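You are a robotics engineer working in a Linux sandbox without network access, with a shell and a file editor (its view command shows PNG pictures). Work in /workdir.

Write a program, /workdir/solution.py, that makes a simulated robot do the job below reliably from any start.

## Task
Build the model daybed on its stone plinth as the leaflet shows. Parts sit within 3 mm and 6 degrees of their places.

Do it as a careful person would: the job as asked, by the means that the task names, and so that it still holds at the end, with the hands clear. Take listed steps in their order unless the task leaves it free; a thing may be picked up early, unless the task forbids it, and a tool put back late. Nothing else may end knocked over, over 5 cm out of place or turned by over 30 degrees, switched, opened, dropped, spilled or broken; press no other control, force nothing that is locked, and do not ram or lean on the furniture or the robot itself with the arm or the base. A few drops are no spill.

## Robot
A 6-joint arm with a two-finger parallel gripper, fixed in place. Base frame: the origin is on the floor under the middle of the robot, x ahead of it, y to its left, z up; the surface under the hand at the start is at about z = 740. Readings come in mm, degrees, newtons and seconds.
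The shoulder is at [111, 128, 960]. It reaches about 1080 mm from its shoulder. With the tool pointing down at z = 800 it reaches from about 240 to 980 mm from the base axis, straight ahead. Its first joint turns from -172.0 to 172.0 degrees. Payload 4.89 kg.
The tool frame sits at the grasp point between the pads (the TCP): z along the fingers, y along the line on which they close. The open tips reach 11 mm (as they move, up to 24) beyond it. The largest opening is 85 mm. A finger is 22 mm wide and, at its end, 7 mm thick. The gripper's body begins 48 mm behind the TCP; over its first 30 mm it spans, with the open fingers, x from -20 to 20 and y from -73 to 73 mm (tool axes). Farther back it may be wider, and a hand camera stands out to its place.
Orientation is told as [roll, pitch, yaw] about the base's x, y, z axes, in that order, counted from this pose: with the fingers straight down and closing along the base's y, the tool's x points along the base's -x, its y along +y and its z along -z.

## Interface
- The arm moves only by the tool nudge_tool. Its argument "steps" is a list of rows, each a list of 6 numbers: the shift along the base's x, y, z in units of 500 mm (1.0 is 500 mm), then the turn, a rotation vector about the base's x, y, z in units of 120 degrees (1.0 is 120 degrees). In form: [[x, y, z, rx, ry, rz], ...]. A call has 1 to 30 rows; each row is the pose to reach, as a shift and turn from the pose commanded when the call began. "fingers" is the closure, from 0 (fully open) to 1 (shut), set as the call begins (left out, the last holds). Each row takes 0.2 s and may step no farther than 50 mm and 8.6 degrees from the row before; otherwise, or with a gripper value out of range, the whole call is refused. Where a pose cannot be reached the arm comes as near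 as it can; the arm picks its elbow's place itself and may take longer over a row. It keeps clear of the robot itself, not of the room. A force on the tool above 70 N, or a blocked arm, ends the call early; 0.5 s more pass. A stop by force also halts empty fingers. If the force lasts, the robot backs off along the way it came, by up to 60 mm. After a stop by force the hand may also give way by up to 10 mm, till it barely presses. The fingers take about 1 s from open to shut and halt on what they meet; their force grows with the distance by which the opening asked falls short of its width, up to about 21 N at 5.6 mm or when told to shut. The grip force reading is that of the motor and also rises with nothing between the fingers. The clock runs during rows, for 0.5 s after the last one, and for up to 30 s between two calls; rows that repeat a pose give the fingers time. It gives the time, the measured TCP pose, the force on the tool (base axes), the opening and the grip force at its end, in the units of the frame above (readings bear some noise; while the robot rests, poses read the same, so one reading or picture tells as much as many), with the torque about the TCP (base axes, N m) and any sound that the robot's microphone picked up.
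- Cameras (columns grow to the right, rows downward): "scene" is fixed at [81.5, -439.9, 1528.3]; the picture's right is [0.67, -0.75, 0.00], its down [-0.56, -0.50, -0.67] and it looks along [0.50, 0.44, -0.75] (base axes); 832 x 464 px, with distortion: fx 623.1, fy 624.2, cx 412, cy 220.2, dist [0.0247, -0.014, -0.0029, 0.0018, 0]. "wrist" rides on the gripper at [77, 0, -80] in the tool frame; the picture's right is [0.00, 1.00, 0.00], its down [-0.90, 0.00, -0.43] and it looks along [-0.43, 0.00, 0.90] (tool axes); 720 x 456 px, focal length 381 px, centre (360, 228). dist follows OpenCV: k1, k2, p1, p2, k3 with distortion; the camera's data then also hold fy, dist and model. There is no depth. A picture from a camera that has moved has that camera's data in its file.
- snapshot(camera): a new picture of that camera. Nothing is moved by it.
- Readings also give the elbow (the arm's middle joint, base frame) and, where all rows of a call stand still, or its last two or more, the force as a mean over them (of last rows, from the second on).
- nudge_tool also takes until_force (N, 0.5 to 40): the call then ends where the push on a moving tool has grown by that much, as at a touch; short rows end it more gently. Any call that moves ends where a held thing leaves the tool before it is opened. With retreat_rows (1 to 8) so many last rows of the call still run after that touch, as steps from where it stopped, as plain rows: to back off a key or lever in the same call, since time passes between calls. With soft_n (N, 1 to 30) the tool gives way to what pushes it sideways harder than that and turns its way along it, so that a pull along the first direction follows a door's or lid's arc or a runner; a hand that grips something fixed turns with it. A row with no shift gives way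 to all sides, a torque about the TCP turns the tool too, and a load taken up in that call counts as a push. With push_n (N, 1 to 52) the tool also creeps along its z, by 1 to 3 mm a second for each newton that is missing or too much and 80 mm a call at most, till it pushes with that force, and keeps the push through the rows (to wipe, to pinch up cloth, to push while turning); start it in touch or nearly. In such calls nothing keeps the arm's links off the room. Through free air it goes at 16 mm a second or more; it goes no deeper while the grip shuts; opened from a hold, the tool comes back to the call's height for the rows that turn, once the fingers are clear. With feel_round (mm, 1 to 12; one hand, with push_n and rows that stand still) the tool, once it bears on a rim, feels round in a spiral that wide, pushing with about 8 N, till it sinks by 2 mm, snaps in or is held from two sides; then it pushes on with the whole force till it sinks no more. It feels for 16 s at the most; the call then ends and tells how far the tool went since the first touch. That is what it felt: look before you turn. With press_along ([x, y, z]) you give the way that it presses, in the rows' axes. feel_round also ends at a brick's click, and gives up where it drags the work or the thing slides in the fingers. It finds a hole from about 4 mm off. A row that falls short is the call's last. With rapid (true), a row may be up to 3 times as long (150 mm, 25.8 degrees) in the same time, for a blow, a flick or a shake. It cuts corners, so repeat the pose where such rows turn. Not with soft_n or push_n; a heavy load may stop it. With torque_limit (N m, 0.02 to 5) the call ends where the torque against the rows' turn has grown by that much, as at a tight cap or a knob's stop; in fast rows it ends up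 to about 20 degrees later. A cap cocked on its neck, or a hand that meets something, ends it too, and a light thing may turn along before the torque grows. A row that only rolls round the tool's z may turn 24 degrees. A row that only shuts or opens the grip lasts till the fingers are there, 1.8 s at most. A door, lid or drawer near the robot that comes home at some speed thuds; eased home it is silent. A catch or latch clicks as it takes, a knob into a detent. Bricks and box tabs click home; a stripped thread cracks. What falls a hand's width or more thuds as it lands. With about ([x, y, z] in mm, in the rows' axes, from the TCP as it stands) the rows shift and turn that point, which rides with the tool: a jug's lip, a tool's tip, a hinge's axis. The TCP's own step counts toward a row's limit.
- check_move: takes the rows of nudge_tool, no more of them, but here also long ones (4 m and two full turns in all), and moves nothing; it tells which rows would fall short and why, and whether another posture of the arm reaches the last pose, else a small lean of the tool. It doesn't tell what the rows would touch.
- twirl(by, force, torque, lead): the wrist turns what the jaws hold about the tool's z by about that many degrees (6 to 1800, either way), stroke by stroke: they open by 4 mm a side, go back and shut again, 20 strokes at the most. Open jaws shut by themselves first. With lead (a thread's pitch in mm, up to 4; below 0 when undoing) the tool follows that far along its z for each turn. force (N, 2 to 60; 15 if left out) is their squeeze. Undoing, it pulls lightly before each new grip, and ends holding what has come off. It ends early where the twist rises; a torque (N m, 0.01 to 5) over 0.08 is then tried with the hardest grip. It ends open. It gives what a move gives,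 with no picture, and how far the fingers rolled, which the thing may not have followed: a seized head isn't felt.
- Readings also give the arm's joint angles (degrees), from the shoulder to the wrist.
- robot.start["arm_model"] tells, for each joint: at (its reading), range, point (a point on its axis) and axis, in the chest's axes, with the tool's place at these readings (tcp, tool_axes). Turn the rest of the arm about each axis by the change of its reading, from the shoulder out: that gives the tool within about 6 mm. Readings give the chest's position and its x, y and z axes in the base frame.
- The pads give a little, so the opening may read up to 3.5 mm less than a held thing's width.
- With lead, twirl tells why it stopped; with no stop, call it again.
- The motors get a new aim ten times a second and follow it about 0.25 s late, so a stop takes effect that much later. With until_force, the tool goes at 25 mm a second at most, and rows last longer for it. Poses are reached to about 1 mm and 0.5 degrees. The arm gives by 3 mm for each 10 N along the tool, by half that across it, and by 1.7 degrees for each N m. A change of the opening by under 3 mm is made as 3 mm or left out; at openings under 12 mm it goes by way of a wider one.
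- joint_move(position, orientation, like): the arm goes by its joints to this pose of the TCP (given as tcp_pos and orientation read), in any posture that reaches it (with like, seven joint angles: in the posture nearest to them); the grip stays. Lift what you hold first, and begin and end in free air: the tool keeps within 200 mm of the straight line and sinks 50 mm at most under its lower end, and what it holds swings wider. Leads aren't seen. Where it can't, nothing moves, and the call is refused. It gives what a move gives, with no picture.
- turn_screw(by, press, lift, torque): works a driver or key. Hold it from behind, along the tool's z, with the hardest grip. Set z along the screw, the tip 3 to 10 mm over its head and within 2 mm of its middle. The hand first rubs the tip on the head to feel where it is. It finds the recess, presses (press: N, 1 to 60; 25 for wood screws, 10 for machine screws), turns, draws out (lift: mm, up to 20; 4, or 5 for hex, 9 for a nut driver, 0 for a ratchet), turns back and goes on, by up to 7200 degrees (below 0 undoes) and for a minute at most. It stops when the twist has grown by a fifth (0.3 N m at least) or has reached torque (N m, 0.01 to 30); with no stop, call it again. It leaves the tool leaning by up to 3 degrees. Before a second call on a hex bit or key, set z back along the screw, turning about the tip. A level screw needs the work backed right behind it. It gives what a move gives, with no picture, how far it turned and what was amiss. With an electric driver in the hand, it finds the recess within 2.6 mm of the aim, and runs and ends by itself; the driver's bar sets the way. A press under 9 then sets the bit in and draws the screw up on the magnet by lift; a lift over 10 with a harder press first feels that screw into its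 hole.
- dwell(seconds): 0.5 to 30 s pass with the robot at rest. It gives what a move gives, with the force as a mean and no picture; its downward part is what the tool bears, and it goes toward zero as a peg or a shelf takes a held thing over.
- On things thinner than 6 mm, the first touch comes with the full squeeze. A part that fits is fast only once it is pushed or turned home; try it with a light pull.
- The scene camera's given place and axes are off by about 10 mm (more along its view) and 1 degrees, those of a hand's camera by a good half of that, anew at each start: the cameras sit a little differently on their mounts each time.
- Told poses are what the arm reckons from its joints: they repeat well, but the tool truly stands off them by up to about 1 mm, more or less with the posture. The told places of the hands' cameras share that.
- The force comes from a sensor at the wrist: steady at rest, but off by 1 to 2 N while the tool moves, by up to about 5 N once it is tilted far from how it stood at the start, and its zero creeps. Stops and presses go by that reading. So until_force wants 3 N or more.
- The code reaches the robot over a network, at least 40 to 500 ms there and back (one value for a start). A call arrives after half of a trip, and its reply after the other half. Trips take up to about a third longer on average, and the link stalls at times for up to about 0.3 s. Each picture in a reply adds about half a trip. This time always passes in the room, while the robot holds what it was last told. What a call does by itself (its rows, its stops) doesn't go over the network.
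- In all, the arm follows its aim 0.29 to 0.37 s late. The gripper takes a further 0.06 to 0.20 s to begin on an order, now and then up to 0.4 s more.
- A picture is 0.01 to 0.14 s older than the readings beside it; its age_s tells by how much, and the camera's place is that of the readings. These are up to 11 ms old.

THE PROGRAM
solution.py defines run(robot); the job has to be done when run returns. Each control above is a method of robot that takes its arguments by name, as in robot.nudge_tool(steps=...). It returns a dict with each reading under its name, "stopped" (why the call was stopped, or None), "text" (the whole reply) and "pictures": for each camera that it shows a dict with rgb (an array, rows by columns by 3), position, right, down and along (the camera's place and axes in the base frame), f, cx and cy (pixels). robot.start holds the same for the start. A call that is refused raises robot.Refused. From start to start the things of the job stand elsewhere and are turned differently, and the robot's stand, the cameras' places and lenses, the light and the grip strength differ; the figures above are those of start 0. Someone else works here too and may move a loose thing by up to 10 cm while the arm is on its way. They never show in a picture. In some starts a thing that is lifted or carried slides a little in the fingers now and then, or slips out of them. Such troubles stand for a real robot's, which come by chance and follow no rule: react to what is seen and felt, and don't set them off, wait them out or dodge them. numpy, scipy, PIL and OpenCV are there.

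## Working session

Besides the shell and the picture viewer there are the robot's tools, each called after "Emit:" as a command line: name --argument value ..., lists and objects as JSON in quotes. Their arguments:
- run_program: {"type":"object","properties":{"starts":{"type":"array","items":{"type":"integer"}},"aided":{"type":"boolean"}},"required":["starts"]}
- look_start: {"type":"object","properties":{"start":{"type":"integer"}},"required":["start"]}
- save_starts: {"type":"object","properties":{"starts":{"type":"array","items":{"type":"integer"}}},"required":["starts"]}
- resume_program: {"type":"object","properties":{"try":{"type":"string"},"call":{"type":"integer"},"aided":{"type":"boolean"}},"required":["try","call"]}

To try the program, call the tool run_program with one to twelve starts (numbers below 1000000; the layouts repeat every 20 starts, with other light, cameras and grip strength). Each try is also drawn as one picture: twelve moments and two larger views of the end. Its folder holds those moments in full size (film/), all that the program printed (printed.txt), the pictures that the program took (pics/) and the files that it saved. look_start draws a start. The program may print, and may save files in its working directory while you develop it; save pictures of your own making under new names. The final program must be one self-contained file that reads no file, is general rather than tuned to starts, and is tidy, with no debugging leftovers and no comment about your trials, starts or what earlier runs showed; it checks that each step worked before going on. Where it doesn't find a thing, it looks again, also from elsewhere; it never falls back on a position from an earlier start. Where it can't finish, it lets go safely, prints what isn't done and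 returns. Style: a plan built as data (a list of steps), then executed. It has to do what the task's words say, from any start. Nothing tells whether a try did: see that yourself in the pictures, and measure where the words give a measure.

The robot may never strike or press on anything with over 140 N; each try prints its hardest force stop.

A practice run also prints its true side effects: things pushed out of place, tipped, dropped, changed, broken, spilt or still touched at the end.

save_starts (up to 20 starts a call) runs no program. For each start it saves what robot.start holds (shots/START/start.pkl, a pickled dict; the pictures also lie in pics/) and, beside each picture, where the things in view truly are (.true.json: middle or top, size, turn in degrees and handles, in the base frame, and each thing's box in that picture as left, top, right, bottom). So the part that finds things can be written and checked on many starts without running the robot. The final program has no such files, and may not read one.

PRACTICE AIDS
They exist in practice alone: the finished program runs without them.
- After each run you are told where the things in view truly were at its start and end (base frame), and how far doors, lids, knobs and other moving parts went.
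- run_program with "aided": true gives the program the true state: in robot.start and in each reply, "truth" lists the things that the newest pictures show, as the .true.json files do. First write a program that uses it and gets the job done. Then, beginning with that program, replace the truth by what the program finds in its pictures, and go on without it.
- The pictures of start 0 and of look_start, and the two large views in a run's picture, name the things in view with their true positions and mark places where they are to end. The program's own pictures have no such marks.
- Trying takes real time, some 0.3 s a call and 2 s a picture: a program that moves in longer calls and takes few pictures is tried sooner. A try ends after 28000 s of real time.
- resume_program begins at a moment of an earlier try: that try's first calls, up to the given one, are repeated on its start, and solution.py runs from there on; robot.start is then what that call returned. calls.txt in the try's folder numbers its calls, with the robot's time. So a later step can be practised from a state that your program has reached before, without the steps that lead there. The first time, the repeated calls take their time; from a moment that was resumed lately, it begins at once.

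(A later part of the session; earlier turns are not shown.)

```bash
cd /workdir && ls && wc -l src/*.py && cat build.sh && cat src/a_head.py src/b_solid.py src/c_parts.py
```

```text
build.sh
pics
runs
shots
solution.py
src
start0
w
   92 src/a_head.py
  131 src/b_solid.py
  156 src/c_parts.py
  313 src/d_vision.py
  140 src/e_arm.py
  270 src/f_find.py
  126 src/g_room.py
  157 src/h_grip.py
   47 src/i_plan.py
  483 src/j_job.py
 1915 total
#!/bin/sh
# build.sh [extra files appended]
cd /workdir; cat src/*.py "$@" > solution.py; python3 -c "import ast;ast.parse(open('solution.py').read())"
"""Builds the model daybed on its plinth, step by step as the leaflet shows.

Every part has a solid model. The hand camera is calibrated on the plinth, the parts are found by
fitting their models to pictures, and each grip and path is checked against what stands around.
Lengths are in mm, angles in degrees, and a pose is a 4 x 4 matrix.
"""
import functools
import itertools
from dataclasses import dataclass, replace

import cv2
import numpy as np
from scipy import ndimage
from scipy.spatial import ConvexHull
from scipy.spatial.transform import Rotation

TABLE = 740.0
X, Y, Z = np.eye(3)
DOWN = np.diag([-1.0, 1.0, -1.0])


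# ---------------------------------------------------------------- poses

def unit(v):
    v = np.asarray(v, float)
    return v / np.maximum(np.linalg.norm(v, axis=-1, keepdims=True), 1e-12)


def turn(axis, degrees):
    return rotation(np.asarray(axis, float) * np.radians(degrees))


def rotation(vector):
    return cv2.Rodrigues(np.asarray(vector, float))[0]


def rotation_vector(R):
    return Rotation.from_matrix(R).as_rotvec()


def pose(p=(0, 0, 0), R=None):
    T = np.eye(4)
    T[:3, 3] = p
    if R is not None:
        T[:3, :3] = R
    return T


def inverse(T):
    return pose(-T[:3, :3].T @ T[:3, 3], T[:3, :3].T)


def carry(T, points):
    return points @ T[:3, :3].T + T[:3, 3]


def shifted(T, by):
    return pose(T[:3, 3] + by, T[:3, :3])


def stepped(T, step):
    """T after a shift and a turn (radians) about its own origin, both in the outer frame."""
    return pose(T[:3, 3] + step[:3], rotation(step[3:]) @ T[:3, :3])


def step_between(A, B):
    return np.r_[B[:3, 3] - A[:3, 3], rotation_vector(B[:3, :3] @ A[:3, :3].T)]


def apart(A, B):
    """Distance and angle between two poses."""
    cosine = (np.trace(B[:3, :3] @ A[:3, :3].T) - 1) / 2
    return np.linalg.norm(B[:3, 3] - A[:3, 3]), np.degrees(np.arccos(np.clip(cosine, -1, 1)))


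def bearing(v):
    return np.degrees(np.arctan2(v[1], v[0]))


def heading(degrees):
    return np.array([np.cos(np.radians(degrees)), np.sin(np.radians(degrees)), 0.0])


def wrapped(degrees):
    return (degrees + 180) % 360 - 180


def slope(v):
    """Angle between a direction and the upward one."""
    return np.degrees(np.arccos(np.clip(v[2], -1, 1)))


# ---------------------------------------------------------------- solids

WOOD, CLOTH, YELLOW, STONE, PLAIN = range(5)


class Piece:
    """A convex piece of a solid. On a rounded one only the outline counts as an edge."""

    def __init__(self, corners, colour=WOOD, rounded=False):
        corners = np.array(corners, float)
        hull = ConvexHull(corners)
        _, first, face = np.unique(np.round(hull.equations, 4) + 0.0, axis=0, return_index=True,
                                   return_inverse=True)
        face = face.ravel()
        self.normals, self.offsets = hull.equations[first, :3], -hull.equations[first, 3]
        self.corners, self.colour, self.rounded = corners[hull.vertices], colour, rounded
        self.triangles = corners[hull.simplices]
        self.edges = []
        for i, (triangle, neighbours) in enumerate(zip(hull.simplices, hull.neighbors)):
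            for k, j in enumerate(neighbours):
                if i < j and face[i] != face[j]:
                    bend = self.normals[face[i]] @ self.normals[face[j]]
                    self.edges.append((*corners[np.delete(triangle, k)], rounded and bend > 0.5))


def box(x, y, z, **more):
    return Piece(list(itertools.product(x, y, z)), **more)


def both(half):
    return -half, half


def stack(*levels, **more):
    """The hull of flat outlines, each given with its height."""
    return Piece([(x, y, z) for outline, z in levels for x, y in outline], **more)


def oblong(hx, hy, x=0.0, y=0.0):
    return [(x - hx, y - hy), (x + hx, y - hy), (x + hx, y + hy), (x - hx, y + hy)]


def circle(radius, x=0.0, y=0.0, sides=12):
    return [(x, y) + radius * heading(a)[:2] for a in (np.arange(sides) + 0.5) * 360 / sides]


def soft_oblong(hx, hy, radius, sides=3):
    return [np.array([sx * (hx - radius), sy * (hy - radius)]) + radius * heading(a)[:2] * (sx, sy)
            for sx in (-1, 1) for sy in (-1, 1) for a in np.linspace(0, 90, sides + 1)]


def rim(outline, z):
    return np.array([(x, y, z) for x, y in outline])


def along(a, b, spacing):
    n = max(1, int(round(np.linalg.norm(b - a) / spacing)))
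    return a + (b - a) * ((np.arange(n) + 0.5) / n)[:, None]


class Solid:
    """A union of convex pieces, with the rims of its holes. Edges under `sunk` are not looked for."""

    def __init__(self, pieces, rims=(), spacing=2.0, sunk=-1.0):
        self.pieces, self.rims, self.spacing, self.sunk = pieces, rims, spacing, sunk
        self.normals = np.vstack([p.normals for p in pieces]).astype(np.float32)
        self.offsets = np.concatenate([p.offsets for p in pieces]).astype(np.float32)
        self.starts = np.cumsum([0] + [len(p.offsets) for p in pieces[:-1]])
        self.colours = np.array([p.colour for p in pieces])
        self.corners = np.vstack([p.corners for p in pieces])
        self.low, self.high = self.corners.min(0), self.corners.max(0)
        self.middle = (self.low + self.high) / 2
        self.radius = np.linalg.norm(self.corners - self.middle, axis=1).max()
        self.made = {}

    def distance(self, points):
        """Signed distance from the solid; short of the true one off its corners."""
        heights = self.normals @ points.T.astype(np.float32) - self.offsets[:, None]
        ends = [*self.starts[1:], len(heights)]
        return np.min([heights[a:b].max(0) for a, b in zip(self.starts, ends)], axis=0)

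    def hits(self, points, eye, through=False):
        """For each piece and point: does the piece lie between the point and the eye?"""
        height = self.normals @ points.T.astype(np.float32)
        room = self.offsets[:, None] - (0.0 if through else 0.08) - height
        rate = (self.normals @ eye.astype(np.float32))[:, None] - height
        t = room / np.where(np.abs(rate) < 1e-6, 1e-6, rate)
        inward = rate < -1e-6
        entry, leave = np.where(inward, t, -np.inf), np.where(inward, np.inf, t)
        ends = [*self.starts[1:], len(t)]
        entry = np.array([entry[a:b].max(0) for a, b in zip(self.starts, ends)])
        leave = np.array([leave[a:b].min(0) for a, b in zip(self.starts, ends)])
        return (entry < leave) & (entry < 1) & (through | (leave > 0.002))

    def edge_samples(self):
        """Points on the true edges, their directions, and which are rounded or rims."""
        if 'edges' not in self.made:
            rows = [(p, unit(b - a), soft, False) for piece in self.pieces
                    for a, b, soft in piece.edges for p in along(a, b, self.spacing) if p[2] > self.sunk]
            points, tangents = (np.array([r[i] for r in rows]) for i in (0, 1))
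            u = unit(np.cross(tangents, (0.31, 0.57, 0.76)))
            v = np.cross(tangents, u)
            ring = [self.distance(points + 0.3 * (np.cos(a) * u + np.sin(a) * v)) < 0
                    for a in np.arange(72) * np.pi / 36 + 0.013]
            filled = np.sum(ring, axis=0)
            _, first = np.unique(np.round(points / (0.6 * self.spacing)), axis=0, return_index=True)
            rows = [rows[i] for i in sorted(first) if filled[i] < 66 and abs(filled[i] - 36) > 1]
            rows += [(p, unit(b - a), False, True) for loop in self.rims
                     for a, b in zip(loop, np.roll(loop, 1, axis=0))
                     for p in along(a, b, min(self.spacing, 1.5))]
            self.made['edges'] = tuple(np.array(column) for column in zip(*rows))
        return self.made['edges']

    def skin(self, spacing):
        """Points spread over the surface."""
        if spacing not in self.made:
            points = []
            for piece in self.pieces:
                for a, b, c in piece.triangles:
                    longest = max(np.linalg.norm(e) for e in (b - a, c - a, c - b))
                    n = int(2 * longest / spacing) + 1
                    i, j = np.nonzero(np.add.outer(np.arange(n + 1), np.arange(n + 1)) <= n)
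                    points.append(a + np.outer(i / n, b - a) + np.outer(j / n, c - a))
            points = np.vstack(points)
            points = points[self.distance(points) > -0.5]
            points = points[np.argsort(-np.linalg.norm(points - self.middle, axis=1))]
            _, first = np.unique(np.floor(points / spacing + 0.37), axis=0, return_index=True)
            self.made[spacing] = points[first]
        return self.made[spacing]


# ---------------------------------------------------------------- the kit

PIN_X, PIN_Y = 104.0, 45.0
PINS = [(x, y) for x in both(PIN_X) for y in both(PIN_Y)]


def tenon(hx, hy, x=0.0):
    return stack((oblong(hx - 1, hy - 1, x), 0), (oblong(hx, hy, x), 1.5), (oblong(hx, hy, x), 10))


def valance(half, arcs, top):
    """The scalloped board under an apron."""
    span = 2 * half / arcs
    pieces = [box(both(half), both(3), (3.6, top))]
    for x in np.linspace(-half, half, arcs + 1):
        ends = [(np.clip(x + dx, -half, half), z) for dx, z in ((0, 0), (-0.3 * span, 3.6), (0.3 * span, 3.6))]
        pieces.append(Piece([(px, y, z) for px, z in ends for y in both(3)]))
    return pieces


def padded(hx, hy, height, colour, x=0.0, bevel=1.2):
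    def outline(inset):
        return [p + (x, 0) for p in soft_oblong(hx - inset, hy - inset, 1.5, 1)]
    return stack((outline(bevel), 0), (outline(0), bevel), (outline(0), height - bevel),
                 (outline(bevel), height), colour=colour, rounded=True)


PLINTH = Solid([box(both(130), both(70), (0, 16), colour=STONE)],
               [rim(oblong(5.5, 5.5, x, y), 16) for x, y in PINS], spacing=3.0, sunk=15)
LEG = Solid([tenon(5, 5),
             stack((oblong(9, 9), 10), (oblong(9, 9), 14), (oblong(7, 7), 17)),
             stack((oblong(7, 7), 17), (oblong(9, 9), 27), (oblong(9, 9), 40)),
             stack((circle(3.05), 40), (circle(3.05), 58), (circle(1.5), 61), rounded=True)], spacing=1.0)
SHORT_APRON = Solid([box(both(54), both(9), (12, 17)), box(both(35.5), both(9), (17, 22)),
                     *valance(35, 3, 12)],
                    [rim(circle(3.6, x), z) for x in both(PIN_Y) for z in (12, 17)], spacing=1.5)
LONG_APRON = Solid([box(both(113), both(9), (17, 22)), *valance(94, 5, 17)],
                   [rim(circle(3.6, x), z) for x in both(PIN_X) for z in (17, 22)])
FRAME = Solid([box(both(115), (s * 38, s * 56), (0, 12)) for s in (-1, 1)]
              + [box((s * 97, s * 115), both(38), (0, 12)) for s in (-1, 1)]
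              + [box((x - 7, x + 7), both(38), (0, 8)) for x in (-62, 0, 62)],
              [rim(circle(3.6, x, y), 12) for x, y in PINS]
              + [rim(oblong(12.5, 3, x, 47), 12) for x in both(55)]
              + [rim(oblong(3, 20.5, x, -5), 12) for x in both(106)], spacing=3.0)
RED_PAD, YELLOW_PAD = (Solid([padded(96.5, 18.5, 12, colour)], spacing=3.0) for colour in (CLOTH, YELLOW))
BOLSTER = Solid([stack(*[(outline, z) for z in (0, 15)], colour=colour, rounded=True) for outline, colour in (
    (oblong(19.6, 7.6), CLOTH),
    *(([(s * x, y) for x, y in soft_oblong(34.5, 7.6, 3, 2) if x > 0] + [(s * 19.6, y) for y in both(7.6)], YELLOW)
      for s in (-1, 1)))],
    [rim([(x, y) for y in both(7)], 15) for x in both(19.6)], spacing=1.5)
CUSHION = Solid([stack(*[(soft_oblong(half, half, 7.5), z) for half, z in ((16, 0), (17.6, 7), (16.4, 13.8))],
                       colour=YELLOW, rounded=True)], spacing=1.5)
LOW_TABLE = Solid([box(both(35), both(23), (20, 24)), box(both(33), both(21), (14, 20))]
                  + [stack((oblong(3, 3, x, y), 0), (oblong(3, 3, x, y), 14))
                     for x in both(30) for y in both(18)], spacing=1.5)
BACKREST = Solid([box(both(110), both(4), (10, 39)), box(both(52), both(4), (39, 45)),
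                  tenon(12, 2.5, -55), tenon(12, 2.5, 55)])
ARMREST = Solid([box(both(47), both(4), (10, 27)), box((-20, 47), both(4), (27, 36)), tenon(20, 2.5)],
                spacing=1.5)


# The bench: fixed holders, told from the middle of the backrest's one, with y toward the leaflet.
HOLDERS = [Solid([box(both(85), both(12), (0, 12), colour=PLAIN)], sunk=11),
           Solid([box(both(114), (-120, -40), (0, 3), colour=PLAIN)]
                 + [box((s * 100, s * 114), (-120, -40), (0, 22), colour=PLAIN) for s in (-1, 1)], sunk=11),
           Solid([box((170, 279), (-55, 25), (0, 3), colour=PLAIN)]
                 + [box((x, x + 14), (-55, 25), (0, 22), colour=PLAIN) for x in (170, 265)], sunk=11),
           Solid([box((169, 201), (-302, -118), (0, 12), colour=PLAIN)],
                 [rim(oblong(5.75, 5.75, 185, y), 12) for y in (-282, -234, -186, -138)], sunk=11),
           Solid([box((236, 308), (-284, -216), (0, 12), colour=PLAIN)], sunk=11)]
# Where parts stand in their holders, and how they are turned.
RACKED = {'backrest': [(0, 0, 0)], 'armrest': [(249, -250, 90), (295, -250, 90)],
          'long apron': [(0, -55, 0), (0, -105, 0)]}
# The parts of another kit stand to the right: a rack of posts, a roof and a base.
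OTHER_KIT = Solid([box((450, 590), (-314, -234), (0, 12), colour=PLAIN),
                   box((461, 579), (-307, -241), (0, 160), colour=PLAIN),
                   stack(*[([(520, -92) + radius * heading(a)[:2] for a in range(0, 360, 60)], z)
                           for radius, z in ((98, 0), (98, 14), (12, 70))], colour=PLAIN),
                   box((615, 860), (-340, -100), (0, 60), colour=PLAIN)])
WALLS = Solid([box((-700, -467), (-1200, 500), (0, 1500), colour=PLAIN),
               box((-700, 1500), (255, 500), (0, 1500), colour=PLAIN)])
BENCH = rim([(-455, -600), (600, -600), (600, 240), (-455, 240)], 0)
# A leaflet leans on its stand; it is told from the middle of its lower edge.
LEAFLET = Solid([stack((oblong(214, 104, 0, 98), 0), (oblong(214, 28, 0, 174), 268), colour=PLAIN)])


@dataclass(eq=False)
class Pinch:
    """A way to hold a part: the axis closed along, its width there, and where the tips may be.

    `spots` lie on the other level axis. A `rough` pinch only serves to set the part down better.
    """
    axis: int
    width: float
    spots: tuple
    heights: tuple
    cost: float = 0.0
    rough: bool = False


@dataclass(eq=False)
class Kind:
    """A kind of part: how many there are, its turns that look alike, and how it may lie and be held."""
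    name: str
    solid: Solid
    count: int
    alike: int
    rests: list
    pinches: list

    @property
    def parks(self):
        """The ways it may be set down: squarely on one of its sides."""
        return [R for R in self.rests if np.abs(R[2]).max() > 0.999]

    def flips(self, T):
        """A pose, and the one end for end if that is easily taken for it."""
        return [T, T @ pose(R=turn(Z, 180))] if self.alike == 1 else [T]

    def twins(self, T):
        return [T @ pose(R=turn(Z, 360 * i / self.alike)) for i in range(self.alike)]


def rolled(*angles, about=X):
    return [turn(about, angle) for angle in angles]


def mirrored(*values):
    return sorted({s * value for value in values for s in (-1, 1)})


PAD_PINCHES = [Pinch(1, 37, mirrored(30), (2, 5.5, 7.5)), Pinch(1, 37, mirrored(0, 50, 70), (5.5, 7.5), 1)]
KINDS = {kind.name: kind for kind in (
    Kind('seat frame', FRAME, 1, 1, rolled(0),
         [Pinch(0, 14, mirrored(0), (1.8, 3.5)), Pinch(0, 14, mirrored(15), (1.8, 3.5), 1)]),
    Kind('red pad', RED_PAD, 1, 2, rolled(0), PAD_PINCHES),
    Kind('yellow pad', YELLOW_PAD, 1, 2, rolled(0), PAD_PINCHES),
    Kind('long apron', LONG_APRON, 2, 2, rolled(0, 71, 180),
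         [Pinch(1, 18, mirrored(40), (11, 15)), Pinch(1, 18, mirrored(0, 20, 60, 75), (11, 15), 1)]),
    Kind('backrest', BACKREST, 1, 2, rolled(0, 90),
         [Pinch(1, 8, mirrored(45), (24, 29)), Pinch(1, 8, mirrored(0, 60), (24, 29), 1)]),
    Kind('low table', LOW_TABLE, 1, 2, rolled(0, 90, 180),
         [Pinch(1, 46, mirrored(0, 15), (12, 16)), Pinch(0, 70, mirrored(0, 10), (12, 16), 0.2)]),
    Kind('short apron', SHORT_APRON, 2, 2, rolled(0, 63, 90, 180),
         [Pinch(1, 18, mirrored(0, 10, 22), (9, 12, 15)),
          Pinch(0, 70.5, range(-14, 15, 2), range(-6, 34, 2), 1, rough=True)]),
    Kind('armrest', ARMREST, 2, 1, rolled(0, 90, -90),
         [Pinch(1, 8, (0, 10, 20, 30), (16, 24, 28, 30)), Pinch(1, 8, (-35, -20), (16, 20), 0.5)]),
    Kind('bolster', BOLSTER, 2, 2, rolled(0),
         [Pinch(1, 16, mirrored(0, 12, 24), (3, 6)), Pinch(0, 70, mirrored(0), (3, 6), 0.5)]),
    Kind('cushion', CUSHION, 2, 4, rolled(0),
         [Pinch(axis, 35.7, mirrored(0, 5), (3, 5)) for axis in (0, 1)]),
    Kind('leg', LEG, 4, 4, rolled(0, 55, 90, about=Y),
         [Pinch(axis, 18, mirrored(0, 4, 8), (19, 24, 29, 33)) for axis in (0, 1)]))}
```

```bash
cd /workdir && cat src/d_vision.py src/e_arm.py
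```

```text
# ---------------------------------------------------------------- the hand's shape

def tip_reach(gap):
    """How far the finger tips stand beyond the TCP at an opening."""
    return np.sqrt(57.5 ** 2 - (gap / 2 - 5.5) ** 2) - 33.0


@functools.cache
def finger_pieces(gap):
    h, e = gap / 2, tip_reach(gap)
    knuckle = (np.interp(gap, (0, 25, 55, 85), (48, 57, 58, 59.5)),
               np.interp(gap, (0, 25, 55, 85), (-61.5, -66.6, -75, -84)))

    def link(side, a, b, radius, half):
        ends = [p for end in (a, b) for p in circle(radius, *end, sides=6)]
        return Piece([(x, side * y, z) for x in both(half) for y, z in ends], PLAIN)

    pieces = []
    for side in (-1, 1):
        pieces += [box(both(11), (side * h, side * (h + 7)), (e - 38, e), colour=PLAIN),
                   box(both(9), (side * (h + 7), side * (h + 13.5)), (e - 40, e - 5), colour=PLAIN),
                   link(side, (h + 8, e - 45), (h + 24, e - 49), 7.5, 15),
                   link(side, (h + 24, e - 49), knuckle, 7.5, 15),
                   link(side, (h + 8, e - 45), (13, -80), 7.0, 19.5)]
    return pieces


BODY = Solid([stack((oblong(22, 24), -46), (oblong(22, 44), -83), (oblong(35, 44), -96)),
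              stack((circle(51), -96), (circle(51), -290)),
              box((60, 106), both(21), (-116, -70)), box((-56, 70), both(18), (-122, -78))])


@functools.cache
def hand_skin(gap, spacing=2.0):
    """Points on the hand in the tool frame, closest at the finger tips."""
    pieces = finger_pieces(gap)
    tips, links = pieces[:2] + pieces[5:7], pieces[2:5] + pieces[7:]
    return np.vstack([Solid(tips).skin(spacing), Solid(links).skin(spacing + 4),
                      BODY.skin(spacing + 8)]).astype(np.float32)


# ---------------------------------------------------------------- pictures

MOUNT = pose((77, 0, -80), turn(Z, 90) @ turn(X, -25.46))


def chroma(rgb):
    smooth = cv2.GaussianBlur(rgb.astype(np.float32), (0, 0), 0.8) + 4
    log = np.log(smooth)
    return log[..., 0] - log[..., 1], log[..., 1] - log[..., 2], smooth[..., 0]


def table_chroma(rgb):
    """The table's tint in a picture: it stands for the camera's colour cast."""
    a, b, red = chroma(rgb)
    like = (a > 0.08) & (a < 0.42) & (b > 0.18) & (b < 0.5) & (b > 0.85 * a) & (red > 60)
    return (np.median(a[like]), np.median(b[like])) if like.sum() > 2000 else (0.22, 0.32)


def ramp(value, low, high):
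    return np.clip((value - low) / (high - low), 0, 1)


class Camera:
    """What is known of the hand camera: its true seat relative to the told one, and its tint."""

    def __init__(self, tint):
        self.seat, self.tint = np.eye(4), tint


class View:
    """A picture with its place, sorted into the colours of the kit."""

    def __init__(self, picture, camera, gap):
        axes = np.array([picture['right'], picture['down'], picture['along']]).T
        self.told = pose(picture['position'], Rotation.from_matrix(axes).as_matrix())
        self.camera, self.gap, self.rgb = camera, gap, picture['rgb']
        self.f = picture['f']
        self.centre = np.array([picture['cx'], picture['cy']]) - 0.5
        self.size = np.array(self.rgb.shape[1::-1])
        self.smooth = cv2.GaussianBlur(self.rgb.astype(np.float32), (0, 0), 0.6)
        a, b, red = chroma(self.rgb)
        a, b = a - camera.tint[0], b - camera.tint[1]
        self.colours = cv2.merge([
            ramp(a - 0.6 * b, 0.09, 0.2) * ramp(a, -0.02, 0.05),
            ramp(0.6 * b - a, 0.14, 0.24) * ramp(b, 0.08, 0.16),
            ramp(-a, 0.12, 0.18) * ramp(0.6 * b - a, 0.02, 0.06) * ramp(-b, 0, 0.1) * ramp(red, 25, 40),
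            ramp(-a, 0.06, 0.11) * ramp(-b, 0.14, 0.2)])
        self.mask_hand()

    @property
    def place(self):
        return self.told @ self.camera.seat

    @property
    def tool(self):
        return self.told @ inverse(MOUNT)

    def project(self, points):
        T = self.place
        local = (points - T[:3, 3]) @ T[:3, :3]
        depth = np.maximum(local[:, 2], 1.0)
        return local[:, :2] / depth[:, None] * self.f + self.centre, local[:, 2]

    def blot(self, image, pieces, T, margin):
        """Zeroes the image where the pieces show, and a margin (px) around."""
        for piece in pieces:
            uv, depth = self.project(carry(T, piece.corners))
            if depth.min() > 5:
                outline = cv2.convexHull(np.round(np.clip(uv, -3000, 3000) * 8).astype(np.int32))
                cv2.fillConvexPoly(image, outline, 0, shift=3)
                cv2.polylines(image, [outline], True, 0, 2 * margin, shift=3)

    def mask_hand(self):
        free = np.pad(np.ones(self.size[::-1] - 6, np.uint8), 3)
        self.blot(free, finger_pieces(round(self.gap)), self.tool, 5)
        self.free = free > 0

    def shows(self, uv):
        u, v = np.clip(np.round(uv), 0, self.size - 1).astype(int).T
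        return self.free[v, u]


# ---------------------------------------------------------------- fitting models to pictures

CHANNEL = np.array([0, 0, 1, 2, -1])


@dataclass
class Edges:
    """The edge samples of a solid that a view shows; the normals of an outline point outward."""
    points: np.ndarray
    uv: np.ndarray
    normal: np.ndarray
    outline: np.ndarray
    rim: np.ndarray
    channel: np.ndarray


def seen_edges(solid, T, view, others=(), pitch=2.5):
    eye = view.place[:3, 3]
    local_eye = carry(inverse(T), eye)
    points, tangents, rounded, rims = solid.edge_samples()
    stride = max(1, int(pitch * np.linalg.norm(local_eye - solid.middle) / view.f / solid.spacing))
    index = np.arange(0, len(points), stride)
    uv, depth = view.project(carry(T, points[index]))
    index = index[view.shows(uv) & (depth > 20)]
    across = np.cross(tangents[index], unit(local_eye - points[index]))
    index = index[np.linalg.norm(across, axis=1) > 0.3]
    if len(index) < 4:
        return None
    index = index[~solid.hits(points[index], local_eye).any(0)]
    for other, place in others:
        if len(index):
            back = inverse(place)
            index = index[~other.hits(carry(back @ T, points[index]), carry(back, eye)).any(0)]
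    if len(index) < 4:
        return None
    p = points[index]
    across = unit(np.cross(tangents[index], local_eye - p))
    ahead, behind = (solid.hits(p + s * across, local_eye, through=True) for s in (0.25, -0.25))
    outline = (ahead.any(0) != behind.any(0)) & ~rims[index]
    across[ahead.any(0) & outline] *= -1
    channel = CHANNEL[solid.colours[(ahead | behind).argmax(0)]]
    world = carry(T, p)
    uv = view.project(world)[0]
    run = unit(view.project(carry(T, p + 0.2 * tangents[index]))[0] - uv)
    normal = np.c_[-run[:, 1], run[:, 0]]
    normal *= np.sign(((view.project(carry(T, p + 0.2 * across))[0] - uv) * normal).sum(1))[:, None]
    keep = outline | ~rounded[index]
    return Edges(world[keep], uv[keep], normal[keep], outline[keep], rims[index][keep], channel[keep])


def profiles(image, edges, steps):
    grid = (edges.uv[:, None] + steps[None, :, None] * edges.normal[:, None]).astype(np.float32)
    return cv2.remap(image, grid[..., 0], grid[..., 1], cv2.INTER_LINEAR,
                     borderMode=cv2.BORDER_REPLICATE)


def match_edges(edges, view, reach):
    """How far along its normal each sample finds an edge in the picture, and how clear that is."""
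    pace = 0.5 if reach < 6 else 1.0
    pad = int(2 / pace)
    n = int(np.ceil(reach / pace))
    steps = np.arange(-n - pad, n + pad + 1) * pace
    rows = np.arange(len(edges.uv))
    shade = profiles(view.smooth, edges, steps)
    k = int(1 / pace)
    change = np.linalg.norm(shade[:, 2 * k:] - shade[:, :-2 * k], axis=2)
    change = change[:, pad - k - 1:change.shape[1] - (pad - k - 1)]
    level = np.linalg.norm(shade[:, 2 * pad:] + shade[:, :-2 * pad], axis=2) / 2
    before, here, after = change[:, :-2], change[:, 1:-1], change[:, 2:]
    contrast = here / (level + 40)
    clear = (here >= before) * (here > after) * ramp(contrast, 0.03, 0.14)
    own = profiles(view.colours, edges, steps)[rows, :, np.maximum(edges.channel, 0)]
    inside, outside = own[:, :-2 * pad], own[:, 2 * pad:]
    coloured = (edges.outline & (edges.channel >= 0))[:, None]
    if reach < 6:
        clear *= np.where(coloured, (0.25 + 0.75 * inside) * (1 - 0.5 * outside), 0.6)
    else:
        clear *= np.where(coloured, inside * (1 - outside), 0.3 * edges.rim[:, None])
    steps = steps[pad:-pad]
    best = (clear * (1 + contrast) * np.exp(-(steps / reach) ** 2)).argmax(1)
    a, b, c = before[rows, best], here[rows, best], after[rows, best]
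    found = steps[best] + pace * np.clip(0.5 * (a - c) / np.minimum(a - 2 * b + c, -1e-6), -0.5, 0.5)
    return found, clear[rows, best] * view.shows(edges.uv + found[:, None] * edges.normal)


def pull(edges, view):
    """How each sample's place along its normal changes as its point moves (px per mm)."""
    T = view.place
    local = (edges.points - T[:3, 3]) @ T[:3, :3]
    scaled = edges.normal * view.f / local[:, 2:]
    return np.c_[scaled, -(scaled * local[:, :2]).sum(1) / local[:, 2]] @ T[:3, :3].T


def solve(J, found, weight, scale, prior, wanted):
    """A robust least-squares step; the prior pulls it toward the wanted one."""
    step = np.zeros(J.shape[1])
    for width in (2.0, 1.4, 1.0, 1.0):
        w = weight / (1 + ((found - J @ step) / (width * scale)) ** 2) ** 2
        information = (J * w[:, None]).T @ J
        step = np.linalg.solve(information + prior, J.T @ (w * found) + prior @ wanted)
    return step, information


def stiffness(shift, angle):
    """The prior for spreads along (mm) and about (degrees) the three axes."""
    return np.diag(1 / np.r_[np.ones(3) * shift, np.radians(np.ones(3) * angle)] ** 2)


FREE, UNTILTED = stiffness(15, 20), stiffness(15, (0.01, 0.01, 20))
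SLIDING = stiffness((15, 15, 0.3), (0.01, 0.01, 10))
COARSE, FINE = (10, 8, 6, 4, 3), (4, 3, 2, 2)


def alone(solid):
    return [(solid, np.eye(4))]


def group_edges(group, T, view, others, pitch=2.5):
    """The edges that a view shows of solids that are fixed to one another."""
    placed = [(solid, T @ local) for solid, local in group]
    found = [seen_edges(*member, view, [*others, *(m for m in placed if m is not member)], pitch)
             for member in placed]
    found = [vars(edges).values() for edges in found if edges is not None and len(edges.uv)]
    return Edges(*map(np.concatenate, zip(*found))) if found else None


def fit(group, T, views, prior, reaches, others=()):
    """Moves a group of solids till their edges lie on those in the views."""
    anchor = T
    for reach in reaches:
        rows = []
        for view in views:
            edges = group_edges(group, T, view, others, max(2.5, 0.6 * reach))
            if edges is not None:
                g = pull(edges, view)
                found, clear = match_edges(edges, view, reach)
                rows.append((np.c_[g, np.cross(edges.points - T[:3, 3], g)], found,
                             clear * min(1, 60 / len(clear))))
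        if not rows:
            break
        J, found, weight = (np.concatenate(column) for column in zip(*rows))
        step, _ = solve(J, found, weight * 3 / reach, 0.45 * reach, prior, step_between(T, anchor))
        T = stepped(T, step)
    return T


def likeness(group, T, views, others=()):
    """How well the views bear out a pose: near 1 if its outline is found all round."""
    found, total = 0.0, 1e-6
    for view in views:
        edges = group_edges(group, T, view, others)
        if edges is not None:
            offset, clear = match_edges(edges, view, 2)
            clear = clear * ramp(-np.abs(offset), -2.0, -0.6)
            outer = edges.outline & (edges.channel >= 0)
            found += clear[outer].sum() + 0.5 * (clear[~outer] / 0.6 - 0.4).sum()
            total += outer.sum() + 0.15 * (~outer).sum()
    return found / total


def refit(group, poses, views, prior, others=()):
    """The likeliest pose near some given ones, and its likeness; a fit near the first one is favoured."""
    tried = [fit(group, poses[0], views, prior, FINE, others)]
    tried += [fit(group, T, views, prior, COARSE + FINE, others) for T in poses]
    scores = np.array([likeness(group, T, views, others) for T in tried])
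    best = np.argmax(scores + 0.03 * (np.arange(len(tried)) == 0))
    return tried[best], scores[best]


def calibrate(camera, views, plinth, reaches):
    """Fits the camera's seat and the plinth's pose together. Returns that pose and the misfit (px)."""
    prior = np.diag(np.r_[np.diag(stiffness(30, (0.3, 0.3, 30))), np.diag(stiffness(10, 2))])
    for reach in reaches:
        rows = []
        for view in views:
            edges = seen_edges(PLINTH, plinth, view)
            if edges is not None:
                C, g = view.place, pull(edges, view)
                own, local = g @ C[:3, :3], carry(inverse(C), edges.points)
                J = np.c_[g, np.cross(edges.points - plinth[:3, 3], g), -own, -np.cross(local, own)]
                rows.append((J, *match_edges(edges, view, reach)))
        J, found, weight = (np.concatenate(column) for column in zip(*rows))
        step, _ = solve(J, found, weight * 2 / reach ** 2, 0.45 * reach, prior, np.zeros(12))
        plinth = stepped(plinth, step[:6])
        camera.seat = camera.seat @ pose(step[6:9], rotation(step[9:]))
        for view in views:
            view.mask_hand()
    return plinth, np.sqrt(np.average((found - J @ step) ** 2, weights=weight + 1e-9))


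# ---------------------------------------------------------------- the arm

class Trouble(Exception):
    """Something did not go as planned; the step may be tried again."""


class Kinematics:
    """Joint angles of the arm, elbow up, for stacks of tool poses."""

    def __init__(self, start):
        model = start['arm_model']
        points = np.array(model['point']) + start['chest position']
        self.base = points[0]
        side = np.array(model['axis'][1])

        def in_plane(v):
            return np.linalg.norm(v - side * (v @ side))

        self.upper, self.fore = in_plane(points[3] - points[1]), in_plane(points[4] - points[3])
        self.offset = (points[5] - points[0]) @ side
        to_tcp = np.array(model['tcp']) + start['chest position'] - points[5]
        self.wrist, self.hand = abs(to_tcp @ model['axis'][5]), abs(to_tcp @ model['axis'][6])

    def solve(self, poses):
        """Angles (swing, shoulder, elbow, pitch, bend, roll) and the middles of the wrist's links."""
        x, z = poses[:, :3, 0], poses[:, :3, 2]
        centre = poses[:, :3, 3] - self.hand * z
        c = centre - self.base
        flat = np.maximum(np.hypot(c[:, 0], c[:, 1]), self.offset + 1)
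        swing = np.arctan2(c[:, 1], c[:, 0]) - np.arcsin(self.offset / flat)
        out = np.c_[np.cos(swing), np.sin(swing), 0 * swing]
        side = np.cross(Z, out)
        u = unit(np.cross(z, side))
        w = c - self.wrist * u
        r, h = (w * out).sum(1), w[:, 2]
        cosine = (r ** 2 + h ** 2 - self.upper ** 2 - self.fore ** 2) / (2 * self.upper * self.fore)
        elbow = np.arccos(np.clip(cosine, -1, 1))
        shoulder = np.arctan2(r, h) - np.arctan2(self.fore * np.sin(elbow),
                                                 self.upper + self.fore * np.cos(elbow))
        pitch = shoulder + elbow + np.pi / 2 - np.arctan2((u * out).sum(1), u[:, 2])
        bend = np.arccos(np.clip((z * side).sum(1), -1, 1))
        roll = np.arctan2(-(x * np.cross(z, u)).sum(1), -(x * u).sum(1))
        second = centre - self.wrist * u
        links = np.stack([centre, second, second - (self.offset - 7) * side], axis=1)
        return np.degrees(np.c_[swing, shoulder, elbow, pitch, bend, roll]), links, r

    def reaches(self, poses):
        q, _, out = self.solve(poses)
        return ((q[:, 2] > 12) & (q[:, 2] < 150) & (q[:, 3] > -50) & (q[:, 3] < 225) & (out > 110)
                & (np.abs(q[:, 4] - 90) < 68) & (np.abs(q[:, 5]) < 169) & (np.abs(q[:, 0]) < 150))


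def leaning(axis):
    """The shortest turn from straight down to this tool axis."""
    normal = np.cross(-Z, axis)
    return rotation(unit(normal) * np.arctan2(np.linalg.norm(normal), -axis[2]))


def yaw_of(T):
    return bearing((leaning(T[:3, 2]).T @ T[:3, :3] @ DOWN)[:, 0])


def upright(p, yaw, tilt=0.0):
    """A tool pose whose camera looks toward the yaw; a tilt leans the fingers that way too."""
    return pose(p, turn(Z, yaw) @ turn(Y, -tilt) @ DOWN)


def straight(A, B, pace=46.0, swing=7.8):
    step = step_between(A, B)
    n = int(np.ceil(max(np.linalg.norm(step[:3]) / pace, np.degrees(np.linalg.norm(step[3:])) / swing, 1)))
    return [stepped(A, step * (i + 1) / n) for i in range(n)]


class Arm:
    """Sends poses to the robot and keeps its last readings."""

    def __init__(self, robot):
        self.robot, self.kin = robot, Kinematics(robot.start)
        self.read(robot.start)
        self.aim, self.opening = self.pose, self.gap
        self.camera = Camera(table_chroma(robot.start['pictures']['wrist']['rgb']))
        self.biases = []

    def read(self, reply):
        self.reply, self.gap = reply, reply['finger_gap']
        self.force = np.array(reply.get('mean force', reply['force']), float)
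        R = Rotation.from_euler('xyz', reply['orientation'], degrees=True).as_matrix() @ DOWN
        self.pose = pose(reply['tcp_pos'], R)

    def follow(self, poses, opening=None, **options):
        """Goes through the poses. False if a call was stopped or fell short."""
        if opening is not None:
            self.opening = float(np.clip(opening, 0, 85.3))
            options['fingers'] = 1 - self.opening / 85.3
        for first in range(0, len(poses), 30):
            batch = poses[first:first + 30]
            steps = [step_between(self.aim, T) for T in batch]
            rows = [[*map(float, s[:3] / 500), *map(float, np.degrees(s[3:]) / 120)] for s in steps]
            self.read(self.robot.nudge_tool(steps=rows, **options))
            self.aim = batch[-1]
            distance, angle = apart(self.pose, self.aim)
            if self.reply['stopped'] or distance > 4 or angle > 2:
                self.aim = self.pose
                return False
        return True

    def line(self, T, pace=46.0, rest=0, **options):
        return self.follow(straight(self.aim, T, pace) + [T] * rest, **options)

    def swing(self, A, B):
        """Poses from A to B that roll the wrist the way round that its joint allows."""
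        rolls = self.kin.solve(np.array([A, B]))[0]
        first, last = yaw_of(A), yaw_of(B)
        last += 360 * np.round((first + np.diff(rolls[:, 0] - rolls[:, 5])[0] - last) / 360)
        lean = np.degrees(np.arccos(np.clip(A[:3, 2] @ B[:3, 2], -1, 1)))
        n = int(np.ceil(max(apart(A, B)[0] / 44, np.hypot(last - first, 1.2 * lean) / 7.0, 1)))
        poses = []
        for t in np.arange(1, n + 1) / n:
            axis = unit(A[:3, 2] * (1 - t) + B[:3, 2] * t)
            poses.append(pose(A[:3, 3] * (1 - t) + B[:3, 3] * t,
                              leaning(axis) @ turn(Z, first + t * (last - first)) @ DOWN))
        return [T for a, b in zip([A] + poses, poses) for T in straight(a, b, 48, 8.3)]

    def look(self):
        """A picture from the hand. Its told place is brought into the frame of the tool's readings."""
        view = View(self.robot.snapshot(camera='wrist')['pictures']['wrist'], self.camera, self.gap)
        bias = view.tool[:3, 3] - self.pose[:3, 3]
        self.biases.append(bias)
        view.told = shifted(view.told, -(bias + np.mean(self.biases[-25:], axis=0)) / 2)
        view.mask_hand()
        return view


def aimed(point, distance, azimuth, elevation, seat=np.eye(4)):
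    """The tool pose at which the camera looks at a point."""
    T = upright((0, 0, 0), azimuth, 90 - elevation - 25.46)
    camera = T @ MOUNT @ seat
    return shifted(T, point - distance * camera[:3, 2] - camera[:3, 3])
```

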